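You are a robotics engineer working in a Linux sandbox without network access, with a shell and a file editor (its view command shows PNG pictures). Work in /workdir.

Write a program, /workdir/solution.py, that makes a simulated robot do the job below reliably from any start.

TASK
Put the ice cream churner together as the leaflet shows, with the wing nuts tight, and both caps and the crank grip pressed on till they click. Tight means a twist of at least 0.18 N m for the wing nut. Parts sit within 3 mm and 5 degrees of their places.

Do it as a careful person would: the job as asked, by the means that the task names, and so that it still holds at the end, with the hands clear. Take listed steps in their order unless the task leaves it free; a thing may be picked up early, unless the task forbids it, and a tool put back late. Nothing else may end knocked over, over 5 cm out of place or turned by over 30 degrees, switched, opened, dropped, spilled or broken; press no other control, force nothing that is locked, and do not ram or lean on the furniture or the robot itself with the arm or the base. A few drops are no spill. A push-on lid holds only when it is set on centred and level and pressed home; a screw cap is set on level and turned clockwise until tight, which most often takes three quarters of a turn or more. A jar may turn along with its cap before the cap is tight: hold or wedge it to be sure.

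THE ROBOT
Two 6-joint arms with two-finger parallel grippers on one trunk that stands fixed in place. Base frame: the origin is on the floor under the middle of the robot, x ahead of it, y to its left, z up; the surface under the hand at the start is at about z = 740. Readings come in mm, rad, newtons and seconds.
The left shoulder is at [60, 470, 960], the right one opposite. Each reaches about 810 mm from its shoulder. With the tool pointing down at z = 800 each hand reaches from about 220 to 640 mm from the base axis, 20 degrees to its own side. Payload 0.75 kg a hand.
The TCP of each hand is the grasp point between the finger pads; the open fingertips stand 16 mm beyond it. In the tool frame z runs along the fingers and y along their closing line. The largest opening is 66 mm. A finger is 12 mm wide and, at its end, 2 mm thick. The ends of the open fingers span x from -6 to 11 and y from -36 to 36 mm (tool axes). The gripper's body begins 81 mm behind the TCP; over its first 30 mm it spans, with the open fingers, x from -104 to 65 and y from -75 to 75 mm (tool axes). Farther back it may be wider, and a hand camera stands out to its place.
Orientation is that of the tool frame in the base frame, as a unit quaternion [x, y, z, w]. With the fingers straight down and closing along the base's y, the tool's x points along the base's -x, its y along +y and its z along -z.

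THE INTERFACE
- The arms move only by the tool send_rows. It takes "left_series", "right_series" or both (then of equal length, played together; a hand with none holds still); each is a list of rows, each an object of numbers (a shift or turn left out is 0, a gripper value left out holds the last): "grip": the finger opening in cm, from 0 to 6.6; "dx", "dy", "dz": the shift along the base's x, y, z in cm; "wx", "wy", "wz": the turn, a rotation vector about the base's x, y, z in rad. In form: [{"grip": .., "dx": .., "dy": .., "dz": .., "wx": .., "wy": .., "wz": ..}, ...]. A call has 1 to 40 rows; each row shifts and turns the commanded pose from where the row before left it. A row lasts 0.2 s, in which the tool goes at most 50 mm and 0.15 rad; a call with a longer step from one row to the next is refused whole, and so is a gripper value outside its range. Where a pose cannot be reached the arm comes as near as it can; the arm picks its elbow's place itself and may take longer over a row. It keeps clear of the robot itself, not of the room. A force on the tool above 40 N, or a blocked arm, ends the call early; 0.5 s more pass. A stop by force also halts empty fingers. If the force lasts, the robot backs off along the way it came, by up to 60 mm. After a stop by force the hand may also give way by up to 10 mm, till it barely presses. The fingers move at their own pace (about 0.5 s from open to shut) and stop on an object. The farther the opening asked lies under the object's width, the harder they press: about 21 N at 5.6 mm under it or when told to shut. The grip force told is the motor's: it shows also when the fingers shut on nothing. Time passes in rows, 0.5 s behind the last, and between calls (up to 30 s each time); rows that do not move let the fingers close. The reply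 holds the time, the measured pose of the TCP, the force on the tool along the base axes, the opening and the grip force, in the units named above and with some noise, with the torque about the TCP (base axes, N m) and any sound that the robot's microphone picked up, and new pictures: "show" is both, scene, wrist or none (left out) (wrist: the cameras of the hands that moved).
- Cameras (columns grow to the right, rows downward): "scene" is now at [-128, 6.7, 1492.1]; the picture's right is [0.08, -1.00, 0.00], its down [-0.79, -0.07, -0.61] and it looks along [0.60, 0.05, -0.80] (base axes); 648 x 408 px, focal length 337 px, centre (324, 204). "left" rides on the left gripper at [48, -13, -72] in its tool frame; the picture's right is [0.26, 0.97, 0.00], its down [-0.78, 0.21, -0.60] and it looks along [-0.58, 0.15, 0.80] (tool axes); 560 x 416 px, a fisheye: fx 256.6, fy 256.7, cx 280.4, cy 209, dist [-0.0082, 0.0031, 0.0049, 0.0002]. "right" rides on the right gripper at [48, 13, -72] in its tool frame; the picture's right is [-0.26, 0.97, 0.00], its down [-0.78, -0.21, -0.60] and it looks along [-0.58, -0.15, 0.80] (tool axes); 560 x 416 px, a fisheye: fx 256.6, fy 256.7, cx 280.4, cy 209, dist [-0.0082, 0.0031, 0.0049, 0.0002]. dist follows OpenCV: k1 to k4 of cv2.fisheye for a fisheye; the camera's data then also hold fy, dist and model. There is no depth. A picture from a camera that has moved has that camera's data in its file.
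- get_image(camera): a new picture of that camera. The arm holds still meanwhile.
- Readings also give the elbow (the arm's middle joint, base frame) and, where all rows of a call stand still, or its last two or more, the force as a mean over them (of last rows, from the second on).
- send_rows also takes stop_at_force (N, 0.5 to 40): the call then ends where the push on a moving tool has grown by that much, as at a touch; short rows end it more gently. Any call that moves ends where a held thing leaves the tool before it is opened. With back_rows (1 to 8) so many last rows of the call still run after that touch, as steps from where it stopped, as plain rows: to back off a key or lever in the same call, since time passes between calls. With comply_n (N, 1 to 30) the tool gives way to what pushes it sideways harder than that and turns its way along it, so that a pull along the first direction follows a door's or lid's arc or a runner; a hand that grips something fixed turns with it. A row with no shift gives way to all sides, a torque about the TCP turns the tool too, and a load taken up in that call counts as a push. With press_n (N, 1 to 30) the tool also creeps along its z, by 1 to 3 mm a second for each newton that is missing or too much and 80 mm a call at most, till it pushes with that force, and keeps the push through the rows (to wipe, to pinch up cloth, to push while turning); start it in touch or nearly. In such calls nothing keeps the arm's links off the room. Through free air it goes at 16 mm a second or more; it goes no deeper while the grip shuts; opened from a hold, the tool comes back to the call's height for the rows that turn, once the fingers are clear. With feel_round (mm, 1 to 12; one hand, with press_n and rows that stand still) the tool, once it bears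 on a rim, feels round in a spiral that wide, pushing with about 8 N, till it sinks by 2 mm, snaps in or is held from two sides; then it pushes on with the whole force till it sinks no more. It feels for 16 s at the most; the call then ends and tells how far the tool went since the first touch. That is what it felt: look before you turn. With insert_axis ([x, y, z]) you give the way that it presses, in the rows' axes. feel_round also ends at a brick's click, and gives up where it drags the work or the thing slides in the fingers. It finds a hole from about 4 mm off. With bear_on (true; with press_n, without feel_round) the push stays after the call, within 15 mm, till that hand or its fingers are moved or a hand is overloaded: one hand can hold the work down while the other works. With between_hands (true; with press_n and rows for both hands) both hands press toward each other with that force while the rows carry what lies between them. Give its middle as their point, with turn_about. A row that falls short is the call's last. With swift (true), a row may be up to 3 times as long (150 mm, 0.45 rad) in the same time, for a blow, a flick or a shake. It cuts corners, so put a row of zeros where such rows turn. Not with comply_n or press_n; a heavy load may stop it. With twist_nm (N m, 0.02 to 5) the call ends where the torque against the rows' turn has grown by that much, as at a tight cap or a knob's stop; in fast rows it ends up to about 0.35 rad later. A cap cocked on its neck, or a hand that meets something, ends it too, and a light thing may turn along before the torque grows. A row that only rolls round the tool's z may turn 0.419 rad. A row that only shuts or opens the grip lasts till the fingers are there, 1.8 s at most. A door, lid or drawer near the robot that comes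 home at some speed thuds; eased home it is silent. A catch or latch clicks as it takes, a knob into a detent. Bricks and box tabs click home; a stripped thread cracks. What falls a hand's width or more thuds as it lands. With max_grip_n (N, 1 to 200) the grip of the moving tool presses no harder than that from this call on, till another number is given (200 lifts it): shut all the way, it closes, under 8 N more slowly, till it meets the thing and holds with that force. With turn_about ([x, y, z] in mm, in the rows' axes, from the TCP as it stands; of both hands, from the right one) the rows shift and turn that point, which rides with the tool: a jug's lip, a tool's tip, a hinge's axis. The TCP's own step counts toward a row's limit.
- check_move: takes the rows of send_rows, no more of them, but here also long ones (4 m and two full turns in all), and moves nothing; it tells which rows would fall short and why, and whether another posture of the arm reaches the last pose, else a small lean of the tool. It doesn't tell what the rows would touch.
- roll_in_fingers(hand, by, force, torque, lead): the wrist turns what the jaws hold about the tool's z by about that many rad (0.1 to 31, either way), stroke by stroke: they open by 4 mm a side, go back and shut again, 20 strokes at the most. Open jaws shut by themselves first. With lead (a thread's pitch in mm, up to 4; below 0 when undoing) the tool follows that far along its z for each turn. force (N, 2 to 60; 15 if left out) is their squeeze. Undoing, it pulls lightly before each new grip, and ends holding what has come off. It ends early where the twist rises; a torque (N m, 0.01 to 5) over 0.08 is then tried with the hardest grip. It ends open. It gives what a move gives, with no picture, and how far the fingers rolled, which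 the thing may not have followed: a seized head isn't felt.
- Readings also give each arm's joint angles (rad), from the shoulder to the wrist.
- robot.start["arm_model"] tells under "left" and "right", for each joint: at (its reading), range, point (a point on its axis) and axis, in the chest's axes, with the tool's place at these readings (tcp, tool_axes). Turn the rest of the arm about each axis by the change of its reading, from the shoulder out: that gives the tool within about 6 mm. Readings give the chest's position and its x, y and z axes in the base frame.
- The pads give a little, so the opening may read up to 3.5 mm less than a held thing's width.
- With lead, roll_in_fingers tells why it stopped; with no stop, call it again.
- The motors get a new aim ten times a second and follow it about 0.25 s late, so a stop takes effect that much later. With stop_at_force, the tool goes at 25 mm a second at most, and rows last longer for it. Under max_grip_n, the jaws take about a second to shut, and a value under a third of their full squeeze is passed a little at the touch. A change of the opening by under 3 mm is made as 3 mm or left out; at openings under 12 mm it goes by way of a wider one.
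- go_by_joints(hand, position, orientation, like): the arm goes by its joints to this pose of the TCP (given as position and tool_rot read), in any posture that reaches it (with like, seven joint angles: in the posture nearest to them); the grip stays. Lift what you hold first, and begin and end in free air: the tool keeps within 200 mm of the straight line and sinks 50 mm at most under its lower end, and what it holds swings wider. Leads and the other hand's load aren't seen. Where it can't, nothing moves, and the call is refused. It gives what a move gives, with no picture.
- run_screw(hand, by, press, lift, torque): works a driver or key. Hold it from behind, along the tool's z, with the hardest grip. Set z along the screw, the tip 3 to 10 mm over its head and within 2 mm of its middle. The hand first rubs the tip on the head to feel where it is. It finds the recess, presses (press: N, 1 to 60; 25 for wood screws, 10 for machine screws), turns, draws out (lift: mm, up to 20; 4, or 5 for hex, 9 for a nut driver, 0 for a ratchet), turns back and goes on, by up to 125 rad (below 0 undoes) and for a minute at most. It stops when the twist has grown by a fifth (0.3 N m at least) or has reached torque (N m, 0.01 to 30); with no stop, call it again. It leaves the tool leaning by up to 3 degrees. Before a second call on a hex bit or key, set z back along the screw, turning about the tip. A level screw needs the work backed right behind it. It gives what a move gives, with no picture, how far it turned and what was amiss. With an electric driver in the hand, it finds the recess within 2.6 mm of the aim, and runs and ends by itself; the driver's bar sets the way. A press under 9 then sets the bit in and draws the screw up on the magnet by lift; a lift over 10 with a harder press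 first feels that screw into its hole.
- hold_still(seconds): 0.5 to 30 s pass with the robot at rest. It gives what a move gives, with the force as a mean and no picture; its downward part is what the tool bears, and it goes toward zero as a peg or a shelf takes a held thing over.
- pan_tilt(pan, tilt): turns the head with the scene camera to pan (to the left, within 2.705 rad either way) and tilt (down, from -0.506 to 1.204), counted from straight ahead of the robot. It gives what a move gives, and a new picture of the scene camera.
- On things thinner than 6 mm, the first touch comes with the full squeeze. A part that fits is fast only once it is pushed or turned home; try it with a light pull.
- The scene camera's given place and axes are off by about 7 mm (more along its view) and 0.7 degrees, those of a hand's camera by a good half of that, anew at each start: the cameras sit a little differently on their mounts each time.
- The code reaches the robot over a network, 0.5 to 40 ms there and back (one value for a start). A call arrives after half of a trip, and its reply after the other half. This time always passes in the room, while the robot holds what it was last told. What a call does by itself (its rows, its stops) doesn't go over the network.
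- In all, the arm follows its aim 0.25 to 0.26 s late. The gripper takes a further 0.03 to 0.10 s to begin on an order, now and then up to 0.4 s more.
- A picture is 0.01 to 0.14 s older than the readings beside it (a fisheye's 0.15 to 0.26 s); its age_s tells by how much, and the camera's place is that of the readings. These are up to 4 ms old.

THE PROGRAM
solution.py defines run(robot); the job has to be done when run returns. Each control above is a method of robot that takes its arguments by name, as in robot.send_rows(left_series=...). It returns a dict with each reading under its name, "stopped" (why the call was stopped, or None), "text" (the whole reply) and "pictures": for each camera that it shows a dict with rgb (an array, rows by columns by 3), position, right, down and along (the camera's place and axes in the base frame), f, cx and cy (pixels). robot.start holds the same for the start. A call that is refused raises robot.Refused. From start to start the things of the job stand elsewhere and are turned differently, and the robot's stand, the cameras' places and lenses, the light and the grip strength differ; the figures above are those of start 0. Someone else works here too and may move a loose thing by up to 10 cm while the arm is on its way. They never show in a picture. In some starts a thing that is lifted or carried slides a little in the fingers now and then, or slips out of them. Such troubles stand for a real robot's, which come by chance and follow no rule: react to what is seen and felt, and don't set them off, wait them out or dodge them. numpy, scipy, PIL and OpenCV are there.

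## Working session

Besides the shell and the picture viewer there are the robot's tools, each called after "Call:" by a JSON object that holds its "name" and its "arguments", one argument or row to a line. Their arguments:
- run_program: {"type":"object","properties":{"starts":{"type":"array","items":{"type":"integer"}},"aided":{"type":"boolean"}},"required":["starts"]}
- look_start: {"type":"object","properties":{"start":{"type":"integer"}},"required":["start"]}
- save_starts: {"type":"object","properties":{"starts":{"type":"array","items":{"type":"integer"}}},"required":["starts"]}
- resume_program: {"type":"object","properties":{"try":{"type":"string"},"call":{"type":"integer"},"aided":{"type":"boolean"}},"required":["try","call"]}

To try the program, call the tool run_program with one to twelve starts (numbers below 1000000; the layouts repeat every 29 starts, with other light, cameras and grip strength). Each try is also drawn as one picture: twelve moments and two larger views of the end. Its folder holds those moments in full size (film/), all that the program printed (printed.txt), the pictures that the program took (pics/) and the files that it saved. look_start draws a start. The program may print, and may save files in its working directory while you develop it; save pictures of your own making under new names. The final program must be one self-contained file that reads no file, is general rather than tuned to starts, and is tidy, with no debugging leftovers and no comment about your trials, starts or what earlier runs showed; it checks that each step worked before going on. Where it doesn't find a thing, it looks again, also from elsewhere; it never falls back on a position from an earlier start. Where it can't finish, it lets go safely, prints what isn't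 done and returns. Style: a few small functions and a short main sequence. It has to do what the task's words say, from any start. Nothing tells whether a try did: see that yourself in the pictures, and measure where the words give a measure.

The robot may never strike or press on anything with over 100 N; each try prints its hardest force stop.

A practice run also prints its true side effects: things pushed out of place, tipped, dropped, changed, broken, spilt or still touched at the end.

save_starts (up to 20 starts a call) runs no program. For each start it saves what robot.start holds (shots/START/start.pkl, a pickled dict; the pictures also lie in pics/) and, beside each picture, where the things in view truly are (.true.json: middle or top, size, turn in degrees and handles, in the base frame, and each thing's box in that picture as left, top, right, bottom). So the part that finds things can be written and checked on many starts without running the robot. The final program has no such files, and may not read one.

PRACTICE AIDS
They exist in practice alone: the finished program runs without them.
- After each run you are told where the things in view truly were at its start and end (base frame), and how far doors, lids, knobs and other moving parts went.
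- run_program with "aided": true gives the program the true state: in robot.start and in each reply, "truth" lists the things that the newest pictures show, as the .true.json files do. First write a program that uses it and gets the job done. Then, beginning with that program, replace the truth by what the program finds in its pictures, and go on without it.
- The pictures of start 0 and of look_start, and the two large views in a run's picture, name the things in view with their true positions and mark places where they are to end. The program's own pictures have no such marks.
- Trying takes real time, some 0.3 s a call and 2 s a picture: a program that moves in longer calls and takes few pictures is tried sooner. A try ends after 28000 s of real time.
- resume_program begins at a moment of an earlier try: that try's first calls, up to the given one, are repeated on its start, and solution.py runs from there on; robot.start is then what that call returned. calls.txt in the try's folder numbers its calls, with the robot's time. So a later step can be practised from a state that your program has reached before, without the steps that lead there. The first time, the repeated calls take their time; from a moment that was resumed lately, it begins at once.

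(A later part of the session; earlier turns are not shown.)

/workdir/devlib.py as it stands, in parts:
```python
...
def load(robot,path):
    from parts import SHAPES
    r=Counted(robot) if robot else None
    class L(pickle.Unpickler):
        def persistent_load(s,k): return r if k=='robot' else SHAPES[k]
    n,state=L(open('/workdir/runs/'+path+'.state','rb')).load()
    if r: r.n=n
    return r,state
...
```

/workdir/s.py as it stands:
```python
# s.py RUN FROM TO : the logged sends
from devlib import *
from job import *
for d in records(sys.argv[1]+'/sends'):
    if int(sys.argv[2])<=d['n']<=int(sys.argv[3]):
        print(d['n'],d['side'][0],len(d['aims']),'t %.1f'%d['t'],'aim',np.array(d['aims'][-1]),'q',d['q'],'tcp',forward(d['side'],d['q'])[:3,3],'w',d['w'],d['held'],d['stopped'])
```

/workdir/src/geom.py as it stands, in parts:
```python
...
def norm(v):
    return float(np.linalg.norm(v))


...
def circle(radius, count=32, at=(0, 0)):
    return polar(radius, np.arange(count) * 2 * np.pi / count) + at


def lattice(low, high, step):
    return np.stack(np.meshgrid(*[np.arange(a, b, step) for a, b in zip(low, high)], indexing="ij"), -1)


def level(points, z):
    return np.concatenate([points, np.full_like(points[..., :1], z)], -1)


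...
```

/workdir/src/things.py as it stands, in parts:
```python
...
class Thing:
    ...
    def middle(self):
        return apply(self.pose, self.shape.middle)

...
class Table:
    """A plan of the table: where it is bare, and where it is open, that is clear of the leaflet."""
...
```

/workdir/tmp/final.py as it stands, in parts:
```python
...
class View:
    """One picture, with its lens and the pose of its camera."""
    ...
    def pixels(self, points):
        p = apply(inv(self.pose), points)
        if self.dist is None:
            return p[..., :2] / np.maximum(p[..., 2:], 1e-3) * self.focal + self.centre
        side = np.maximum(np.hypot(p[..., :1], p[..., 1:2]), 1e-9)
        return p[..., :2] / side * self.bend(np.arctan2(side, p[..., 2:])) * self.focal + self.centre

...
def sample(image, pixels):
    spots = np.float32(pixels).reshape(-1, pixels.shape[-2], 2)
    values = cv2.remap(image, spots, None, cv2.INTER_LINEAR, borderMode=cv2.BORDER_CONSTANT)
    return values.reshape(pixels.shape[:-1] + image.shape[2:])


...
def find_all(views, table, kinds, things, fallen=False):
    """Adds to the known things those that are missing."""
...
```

```bash
cd /workdir; grep -v STATE runs/040_start36/printed.txt | cut -c1-130 | awk '/carry .* bridge/,/carry 712/' | head -70; grep -v STATE runs/040_start36/printed.txt | grep -c Trying
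```

```text
carry 556 bridge right 2.63 [ 598.89 -138.16  766.44]
  see 560 bridge 0.72 [-0.12 -0.54  1.1  -0.54  0.08 -0.23]
  shut 33.6 34 [ 0.81 -0.69  0.93] 22.0
  hold 568 0.71 [ 1.24 -0.21 -0.89  0.44 -0.33  0.43] 33.6
  hold 570 0.76 [ 0.36 -0.32 -0.6   0.72 -0.33 -0.02] 33.6
  hold 572 0.72 [-0.09  0.09  0.06  0.13 -0.04  0.05] 33.6
  hold 574 0.72 [-0.01 -0.    0.04 -0.01 -0.05  0.01] 33.6
  churner 0.53 [ 0.04 -1.6   0.6  -0.05  0.    0.09] 1
  see 574 tub 0.49 [-0.24 -0.77 -0.63 -0.    0.02 -0.73]
  over 42 [-0.09  0.24 41.07 -0.17  0.06  0.01]
  sink 32 [-0.02  1.04 33.29  0.4  -0.03 -0.04] [0.0, 0.1, -1.6]
  sink 10 [ 0.87  1.43 11.12  0.34 -0.09  0.13] [1.7, 3.8, -1.3]
  sink 1 [ 0.86  1.14  2.    0.32 -0.07  0.17] [2.1, 4.5, -0.7]
  sink -0.5 [ 0.94  1.21  1.9   0.34 -0.11  0.1 ] [1.7, 3.2, -1.0]
  hold 582 0.67 [ 0.35 -0.26  0.61 -1.11 -0.51 -0.08] 33.6
  home [ 1.29  0.95  2.41 -0.77 -0.62  0.03]
  churner 0.39 [ 0.25  0.23  0.1  -0.02  0.   -0.12] 2
  see 586 bridge 0.48 [ 0.06  1.09  0.02 -0.28  0.23  0.48]
carry 586 nut right 8.45 [ 397.37 -290.92  746.38]
  see 589 nut 0.57 [ 0.95 -0.18  1.58 -1.07 -1.48 -0.19]
  shut 7.4 34 [0.7  0.63 1.89] 14.8
Trying again: the fingers missed the nut. @ 599
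carry 602 nut right 8.76 [ 398.37 -291.1   747.65]
  see 606 nut 0.41 [  9.86   3.11   0.52  -0.54  -0.34 -18.66]
Trying again: the nut lies otherwise than thought. @ 606
carry 606 nut right 9.71 [ 410.75 -286.01  748.06]
  see 610 nut 0.42 [ -2.43  -0.86  -0.24   2.4   -3.31 -12.87]
Trying again: the nut lies otherwise than thought. @ 610
carry 610 nut right 18.48 [ 410.45 -285.98  748.  ]
  see 614 nut 0.59 [ 0.82  0.39 -0.47  0.69 -1.78  7.5 ]
  shut 32.8 34 [0.39 0.51 1.23] 4.8
  hold 622 0.51 [-1.8  -2.3  -1.37  3.08 -5.37 12.24] 32.5
  hold 625 0.6 [-0.19 -0.14 -0.63 -0.74  0.37  0.45] 32.5
  see 632 nut 0.56 [1.4  0.29 0.9  0.1  1.24 0.77]
carry 632 nut right 8.79 [ 388.79 -205.23  746.6 ]
  see 635 nut 0.72 [ 0.38  0.94  0.43 -0.74  0.62 -1.06]
  shut 7.8 34 [0.14 0.85 1.64] 9.5
Trying again: the fingers missed the nut. @ 641
carry 644 nut right 8.62 [ 388.98 -204.29  747.16]
  see 647 nut 0.18 [5.83 4.75 0.15 0.67 0.02 1.88]
  see 647 nut 0.67 [ 6.33  5.07 -0.58  3.36  2.94 24.79]
Trying again: the nut lies otherwise than thought. @ 647
carry 647 nut left 23.64 [572.05  71.4  746.02]
  see 652 nut 0.67 [-1.54  0.45  1.21 -1.48  0.42 -0.85]
  shut 13.7 20 [ 0.97 -0.37  1.81] 4.1
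Trying again: the fingers missed the nut. @ 661
carry 664 nut left 38.95 [570.65  71.78 746.97]
  see 667 nut 0.56 [ 0.4   4.36 -3.08  0.07 -1.06 -1.35]
  shut 12.6 20 [ 0.75 -0.39  1.86] 3.5
Trying again: the fingers missed the nut. @ 676
carry 679 nut right 40.5 [ 399.44 -198.47  745.94]
  see 684 nut 0.46 [ 0.05 -0.04  0.37 -1.54  2.8   1.65]
  shut 12.4 20 [0.12 0.16 1.62] 5.4
Trying again: the fingers missed the nut. @ 691
carry 694 nut right 40.49 [ 399.67 -198.45  746.37]
  see 697 nut 0.48 [ 4.13 -8.31 -0.34 -2.39 -0.76  0.78]
Trying again: the nut lies otherwise than thought. @ 697
carry 697 nut right 40.45 [ 403.94 -206.76  746.46]
  see 700 nut 0.51 [-0.12 -0.25  0.64 -0.55  0.34  0.07]
  shut 12.4 20 [ 0.52 -0.46  1.44] 4.3
Trying again: the fingers missed the nut. @ 709
carry 712 nut right 40.45 [ 403.83 -207.02  747.16]
20
```

```bash
cd /workdir; export OMP_NUM_THREADS=1 OPENBLAS_NUM_THREADS=1; ls runs/040_start32 | head -8; sed -n '125,131p;180,183p' runs/040_start32/calls.txt | cut -c1-220; python3 s.py 040_start32 126 130 | cut -c1-200; python3 s.py 040_start32 179 183 | cut -c1-200;  python3 s.py 040_start32 231 236 | cut -c1-200; grep -v STATE runs/040_start32/printed.txt | cut -c1-150 | awk '/carry 223/,/carry 253/'; grep -A12 "carry.*grip" runs/036_start5/printed.txt | cut -c1-130 | tail -8;  grep "sink\|press\|push" runs/036_start5/printed.txt | cut -c1-130; PAD=40 python3 v.py 040_start32 pack 120 173 227
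```

```text
calls.txt
film
film.png
m100.state
m114.state
m169.state
m223.state
m253.state
125 357.1 s send_rows
126 358.2 s send_rows
127 360.2 s send_rows
128 361.3 s send_rows
129 362.9 s send_rows
130 364.2 s send_rows
131 365.0 s go_by_joints
180 517.5 s send_rows
181 519.3 s send_rows
182 520.5 s send_rows
183 522.0 s send_rows
126 l 2 t 358.2 aim [-0.83  0.47  1.65 -0.    1.    2.13] q [-0.83  0.48  1.65  0.    1.    2.13] tcp [363.19 140.12 840.8 ] w [ 1.8   0.3   4.6  -0.07  0.14 -0.04] None None
128 l 2 t 361.3 aim [-0.83  0.45  1.62 -0.    1.07  2.13] q [-0.83  0.45  1.62 -0.    1.07  2.13] tcp [363.97 139.23 863.2 ] w [ 1.9  -0.9   0.5   0.02  0.11  0.05] None None
129 l 5 t 362.9 aim [-0.83  0.39  1.58 -0.    1.13  2.13] q [-0.83  0.41  1.57 -0.    1.13  2.13] tcp [366.61 135.21 892.79] w [ 1.8  -3.   -0.1  -0.05 -0.1   0.06] None None
130 l 2 t 364.2 aim [-0.83  0.39  1.58 -0.    1.13  2.13] q [-0.83  0.41  1.57 -0.    1.14  2.13] tcp [366.81 135.91 892.99] w [ 2.1  -2.4  -0.5   0.1   0.02 -0.02] None None
179 l 8 t 516.4 aim [-0.83  0.47  1.66 -0.01  1.    2.13] q [-0.82  0.48  1.66 -0.01  1.    2.14] tcp [362.52 142.72 840.19] w [ 0.6   0.    3.2  -0.01  0.02 -0.04] None None
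180 l 2 t 517.5 aim [-0.83  0.47  1.66 -0.01  1.    2.13] q [-0.82  0.47  1.66 -0.01  1.    2.14] tcp [362.62 142.82 840.09] w [ 0.4  -0.1   5.7   0.1   0.06 -0.06] None None
182 l 2 t 520.5 aim [-0.82  0.43  1.64 -0.01  1.06  2.14] q [-0.82  0.43  1.64 -0.01  1.05  2.14] tcp [362.2  143.69 862.2 ] w [ 0.6  -0.6  -0.4   0.03  0.09  0.04] None None
183 l 5 t 522.0 aim [-0.82  0.38  1.6  -0.01  1.12  2.14] q [-0.82  0.39  1.6  -0.01  1.12  2.14] tcp [365.29 140.5  894.2 ] w [ 1.   -2.4  -1.5  -0.09 -0.02 -0.03] None None
231 l 8 t 670.5 aim [-0.83  0.46  1.67 -0.01  0.99  2.11] q [-0.82  0.47  1.67 -0.01  0.99  2.12] tcp [361.32 143.58 840.2 ] w [ 0.9  -1.1   2.9  -0.07 -0.04 -0.07] None None
232 l 2 t 671.6 aim [-0.83  0.46  1.67 -0.01  0.99  2.11] q [-0.82  0.47  1.67 -0.01  0.99  2.11] tcp [361.   143.51 840.  ] w [ 2.1   0.1   4.7  -0.01 -0.05 -0.03] None None
233 l 5 t 673.2 aim [-0.82  0.41  1.63 -0.01  1.06  2.11] q [-0.82  0.43  1.65 -0.01  1.06  2.12] tcp [360.09 144.2  861.8 ] w [ 2.4  -2.7  -2.1   0.05  0.09 -0.01] pack None
234 l 1 t 673.9 aim [-0.82  0.41  1.63 -0.01  1.06  2.11] q [-0.82  0.43  1.65 -0.01  1.06  2.12] tcp [360.09 144.1  861.79] w [ 2.8  -2.3  -4.1   0.01  0.09 -0.06] pack None
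235 l 21 t 678.9 aim [-1.19  0.76  0.54 -0.    1.8   1.68] q [-1.19  0.78  0.55 -0.    1.8   1.68] tcp [ 263.52  -38.31 1002.7 ] w [  4.8  -12.3    2.4    0.08  -0.01   0.08] pack None
236 l 1 t 679.6 aim [-1.19  0.76  0.54 -0.    1.8   1.68] q [-1.19  0.78  0.55 -0.    1.8   1.68] tcp [ 263.71  -38.28 1000.39] w [ 2.4  -5.4  -1.   -0.02 -0.03  0.07] pack None
carry 223 pack left 0.23 [368.01 145.12 788.68]
  see 227 pack 0.7 [-0.74 -0.32 -0.21 -0.01  0.03 -0.31]
  shut 21.4 21 [ 0.28 -0.86 -0.18] 32.6
  hold 234 0.65 [-0.37 -0.16  0.35  0.22  0.21 -0.04] 21.4
  hold 236 0.68 [-0.08  0.13  0.05  0.03  0.05 -0.05] 21.4
  hold 238 0.66 [ 0.1  -0.09  0.17 -0.08 -0.02  0.02] 21.4
  hold 240 0.67 [ 0.5  -0.01  0.23 -0.04 -0.22  0.06] 21.4
  churner 0.59 [-0.99 -0.21  0.08 -0.03  0.02  0.23] 1
  see 240 tub 0.6 [-0.06 -0.09  0.25 -0.07  0.06 -0.02]
  over 82 [-0.45 -0.42 80.89  0.12 -0.02 -0.2 ]
  sink 72 [-1.75  0.59 72.55  0.07  0.3  -0.23] [-2.8, 5.8, -3.1]
  sink 51 [-0.59  1.29 51.22  0.25  0.2   0.07] [-2.4, 4.7, -2.2]
  sink -0.5 [-0.53 -0.97  0.33  0.02  0.27  0.1 ] [3.0, -5.8, 3.5]
  hold 249 0.66 [-0.92 -0.22 -0.4  -0.05  0.4  -0.11] 21.4
  home [-1.45 -1.08 -0.08 -0.04  0.67 -0.01]
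  churner 0.56 [-0.06 -0.44  0.06 -0.02  0.01 -0.01] 1
  see 253 pack 0.73 [ 0.57  0.16 -0.04 -0.01  0.02  0.43]
carry 253 pack left 0.33 [569.76 492.65 789.5 ]
  hold 658 0.85 [ 0.06 -0.09 -0.11  0.01  0.44  3.35] 17.7
  hold 660 0.8 [-0.01  0.07  0.02 -0.04  0.03 -1.87] 17.7
  churner 0.58 [ 0.18  0.77  0.73  0.01 -0.08  0.24] 1
  see 660 large gear 0.74 [-0.31 -0.07  0.8  -0.05 -0.17 -0.14]
  over 24 [-0.14 -0.41 22.4  -0.16 -0.01  0.11]
  sink 14 [ 0.51 -0.19 14.54  0.07 -0.08 -0.25] [0.2, 1.6, -0.2]
  press 14 [ 0.84  0.72 -0.76  0.41  0.46 -0.4 ]  snap
  hold 667 0.91 [ 0.4  -0.14  0.09 -0.23  1.5  -0.27] 17.7
  sink 14 [ 0.51 -0.19 14.54  0.07 -0.08 -0.25] [0.2, 1.6, -0.2]
  press 14 [ 0.84  0.72 -0.76  0.41  0.46 -0.4 ]  snap
  sink 3 [ 0.58  0.23  4.14 -0.05 -0.14 -0.16] [1.4, 2.0, 0.7]
  press 14 [ 0.55 -0.39  2.61 -0.09 -0.11 -0.05] 
  press 20 [ 0.46 -0.03  1.44 -0.01 -0.04 -0.21]  snap
  sink 4 [ 0.5   0.05  4.85 -0.2  -0.04 -0.11] [-1.2, -1.4, -0.1]
  press 14 [ 0.38 -0.61  2.75 -0.23 -0.02 -0.1 ] 
  press 20 [ 0.69 -0.45  1.54 -0.28 -0.05 -0.16]  snap
```

View /workdir/tmp/a.png

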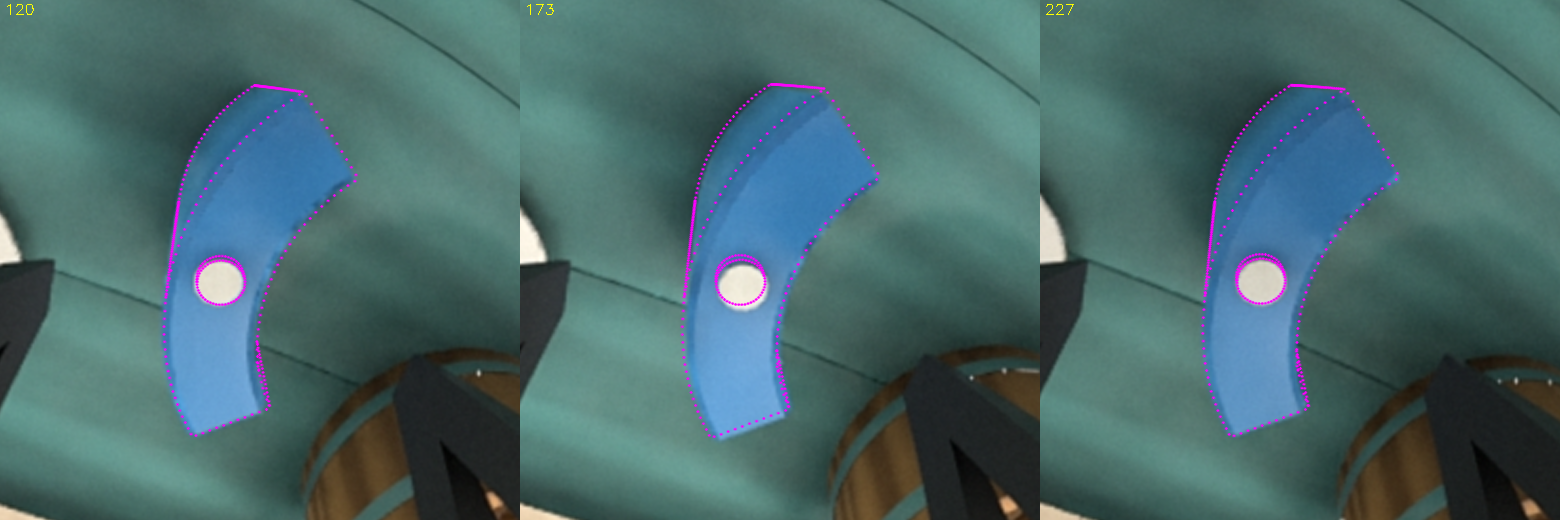

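```bash
cd /workdir; export OMP_NUM_THREADS=1 OPENBLAS_NUM_THREADS=1; ls runs/040_start33/pics | head -8; grep -h "shut .* 2 \[" runs/04*/printed.txt runs/037*/printed.txt | cut -c1-60; cat > sc.py <<'E'
from devlib import *
from job import *
import json,glob
def picture(png):
    d=json.load(open(png[:-4]+'.json')); d['rgb']=cv2.imread(png)[...,::-1].copy(); return d
if __name__=='__main__':
  for run in sys.argv[1:]:
    f=sorted(glob.glob(f'runs/{run}/pics/*scene.png'))[-1]; v=View(picture(f))
    Thing.least=0.2
    print(run,f[-14:],[(t.kind[:5],round(float(t.score),2),*t.middle[:2].astype(int).tolist()) for t in find_all([v],Table([v]),list(KINDS)[:6],[])],flush=True)
E
python3 sc.py 040_start33 040_start32 040_start35 040_start36; python3 - <<'E'
import cv2,glob
f=sorted(glob.glob('/workdir/runs/040_start33/pics/*scene.png'))[-1]
cv2.imwrite('/workdir/tmp/a.png',cv2.resize(cv2.imread(f),None,fx=2,fy=2,interpolation=cv2.INTER_CUBIC))
E
```

```text
000_left.json
000_left.png
000_right.json
000_right.png
000_scene.json
000_scene.png
006_scene.json
006_scene.png
  shut 2.1 2 [ 0.63 -0.25  0.45] 33.2
  shut 2.8 2 [0.73 0.4  0.97] 22.7
  shut 2.1 2 [ 1.13 -0.33  0.19] 20.3
  shut 2.3 2 [-1.23  0.15 -1.5 ] 28.0
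  shut 3.0 2 [ 0.08 -0.14  0.45] 25.1
  shut 2.4 2 [-0.24 -0.71  1.01] 32.6
040_start33 /006_scene.png []
040_start32 /717_scene.png [('tub', 0.29, 407, -313), ('pack', 0.56, 308, -74), ('pack', 0.61, 244, -7), ('pack', 0.46, 343, 34), ('large', 0.25, 494, -166), ('lid', 0.4, 261, -355), ('bridg', 0.38, 433, -78)]
040_start35 /745_scene.png [('tub', 0.54, 318, 56), ('pack', 0.68, 537, 225), ('pack', 0.67, 674, 518), ('pack', 0.32, 505, 353), ('large', 0.6, 306, -176), ('lid', 0.81, 378, 362), ('bridg', 0.63, 550, -158), ('can', 0.64, 344, 504)]
040_start36 /057_scene.png [('tub', 0.6, 403, 119), ('pack', 0.7, 353, 671), ('pack', 0.73, 578, 259), ('pack', 0.69, 680, 390), ('pack', 0.74, 651, 561), ('large', 0.6, 319, -122), ('lid', 0.82, 427, 335), ('bridg', 0.7, 578, -136), ('can', 0.65, 462, 502)]
```

View /workdir/tmp/a.png

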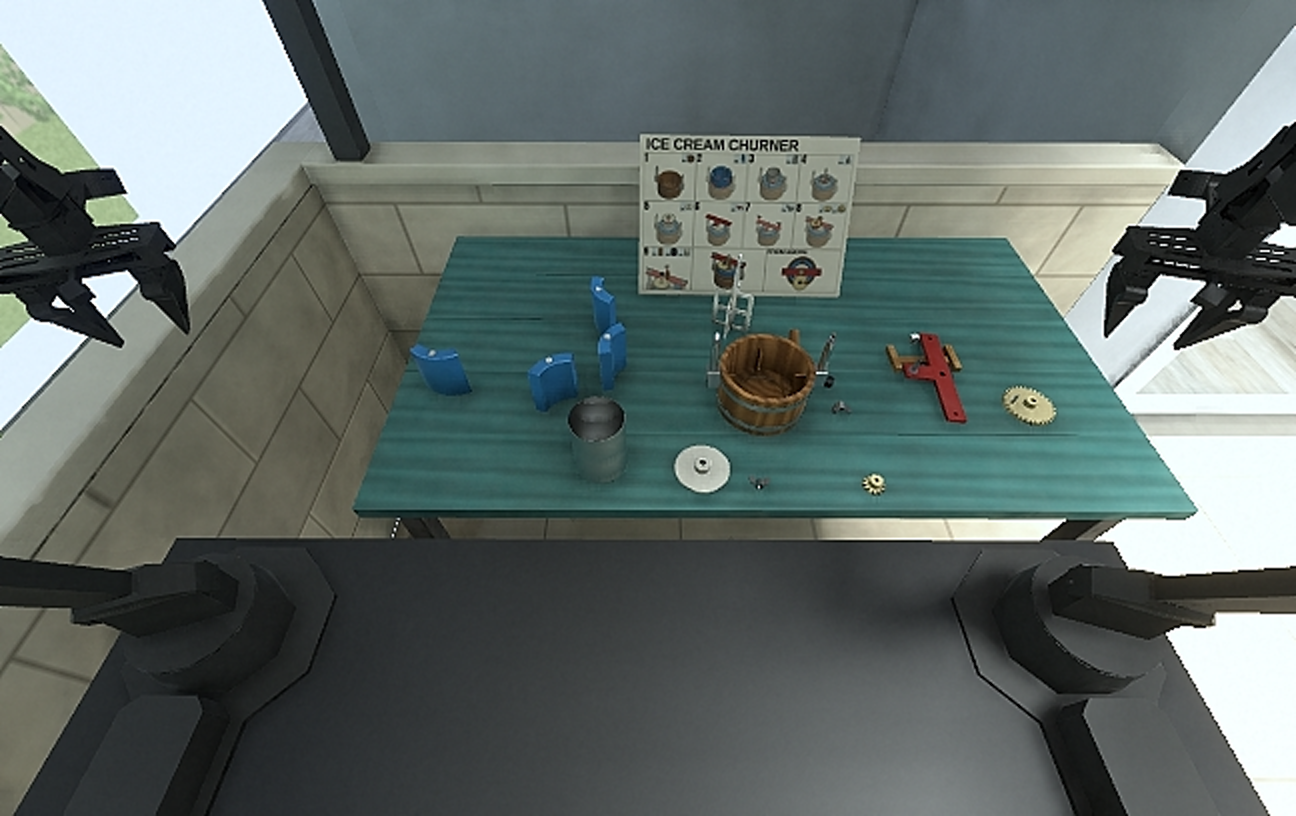

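```bash
cd /workdir; export OMP_NUM_THREADS=1 OPENBLAS_NUM_THREADS=1; cat > sc2.py <<'E'
from sc import *
import pickle
def stats(v,lid):
    red, green, blue = cv2.split(np.log(cv2.GaussianBlur(np.float32(v.rgb), (0, 0), 0.7) + 4))
    C=np.dstack([red - green, blue - green, green])
    near = C[(v.clear > 0) & (green > 3.7)][::7]; top=np.array([-0.32,-0.09,0])
    for width in (0.25, 0.15, 0.1, 0.07):
        top = np.median(np.r_[near[np.linalg.norm((near - top)[:, :2], axis=1) < width], [top]], 0)
    g=sample(C,v.pixels(level(lattice((300,-300),(700,300),10),TABLE))).reshape(-1,3)
    t=np.median(g,0)
    w=np.median(sample(C,v.pixels(level(circle(28,24,lid),750)[None])).reshape(-1,3),0) if lid is not None else t
    return top,t,w-t
v=View(picture('runs/040_start33/pics/006_scene.png')); print(33,*stats(v,(340,-91)))
for s in sorted(map(int,os.listdir('shots'))):
    f=f'shots/{s}/pics/000_scene.png'
    T=json.load(open(f[:-4]+'.true.json')); T=T['things'] if isinstance(T,dict) else T
    lid=[t['middle'][:2] for t in T if 'lid' in t['name']]
    print(s,*stats(View(picture(f)),lid[0] if lid else None))
E
python3 sc2.py
```

```text
33 [-0.06  0.01  4.55] [-0.49 -0.04  4.46] [ 0.46 -0.02  0.8 ]Traceback (most recent call last):
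  File "/workdir/sc2.py", line 17, in <module>
    lid=[t['middle'][:2] for t in T if 'lid' in t['name']]
         ~^^^^^^^^^^
KeyError: 'middle'
```

```bash
cd /workdir; export OMP_NUM_THREADS=1 OPENBLAS_NUM_THREADS=1; head -c 400 shots/0/pics/000_scene.true.json; sed -i "s/lid=\[t\['middle'\]\[:2\] for t in T if 'lid' in t\['name'\]\]/lid=[[v for k,v in t.items() if k.startswith('middle')][0][:2] for t in T if 'lid' in t['name'] and any(k.startswith('middle') for k in t)]/" sc2.py; python3 sc2.py
```

```text
{"time_s": 0.0, "things": [{"name": "churn tub", "centre": [432.0, 101.0, 823.0], "size": [200.0, 156.0, 166.0], "yaw": -90.0, "tilt": 0, "foot_top_z": [740.0, 906.0], "box": [270, 164, 349, 231]}, {"name": "cold pack", "centre": [655.0, 193.0, 789.0], "size": [31.0, 84.0, 99.0], "yaw": 162.0, "tilt": 0, "foot_top_z": [740.0, 839.0], "box": [275, 122, 301, 147]}, {"name": "cold pack", "centre": [733 [-0.06  0.01  4.55] [-0.49 -0.04  4.46] [ 0.46 -0.02  0.8 ]
0 [-0.38 -0.09  5.03] [-0.35 -0.1   4.84] [0. 0. 0.]
1 [-0.35 -0.13  4.59] [-0.32 -0.13  4.3 ] [0. 0. 0.]
2 [-0.4  -0.1   4.66] [-0.35 -0.1   4.45] [0. 0. 0.]
3 [-0.42 -0.04  4.9 ] [-0.39 -0.05  4.73] [0. 0. 0.]
4 [-0.46 -0.06  4.6 ] [-0.45 -0.07  4.33] [0. 0. 0.]
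5 [-0.48 -0.04  4.51] [-0.46 -0.04  4.46] [0. 0. 0.]
6 [-0.43 -0.02  4.52] [-0.42 -0.02  4.4 ] [0. 0. 0.]
7 [-0.35 -0.13  4.53] [-0.33 -0.13  4.48] [0. 0. 0.]
8 [-0.45 -0.06  4.93] [-0.42 -0.07  4.85] [0. 0. 0.]
9 [-0.42 -0.11  4.81] [-0.39 -0.11  4.68] [0. 0. 0.]
10 [-0.43 -0.08  4.69] [-0.4  -0.09  4.34] [0. 0. 0.]
11 [-0.35 -0.11  4.66] [-0.32 -0.12  4.44] [0. 0. 0.]
12 [-0.4  -0.08  4.65] [-0.37 -0.08  4.53] [0. 0. 0.]
13 [-0.38 -0.1   4.66] [-0.36 -0.1   4.6 ] [0. 0. 0.]
14 [-0.44 -0.08  4.34] [-0.41 -0.09  4.26] [0. 0. 0.]
15 [-0.42 -0.07  4.66] [-0.4  -0.07  4.63] [0. 0. 0.]
16 [-0.41 -0.13  4.7 ] [-0.41 -0.12  4.49] [0. 0. 0.]
17 [-0.36 -0.1   4.96] [-0.33 -0.1   4.86] [0. 0. 0.]
18 [-0.43 -0.06  4.88] [-0.41 -0.07  4.81] [0. 0. 0.]
19 [-0.42 -0.08  4.71] [-0.39 -0.08  4.57] [0. 0. 0.]
20 [-0.39 -0.1   4.78] [-0.39 -0.09  4.6 ] [0. 0. 0.]
21 [-0.43 -0.11  4.81] [-0.42 -0.12  4.52] [0. 0. 0.]
22 [-0.46 -0.03  4.35] [-0.44 -0.03  4.18] [0. 0. 0.]
23 [-0.41 -0.12  4.67] [-0.39 -0.12  4.35] [0. 0. 0.]
24 [-0.51  0.03  4.58] [-0.49  0.03  4.42] [0. 0. 0.]
25 [-0.46 -0.08  4.74] [-0.45 -0.09  4.59] [0. 0. 0.]
26 [-0.41 -0.09  4.49] [-0.41 -0.09  4.41] [0. 0. 0.]
27 [-0.48 -0.04  4.65] [-0.45 -0.05  4.51] [0. 0. 0.]
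28 [-0.4  -0.08  4.47] [-0.37 -0.09  4.39] [0. 0. 0.]
```

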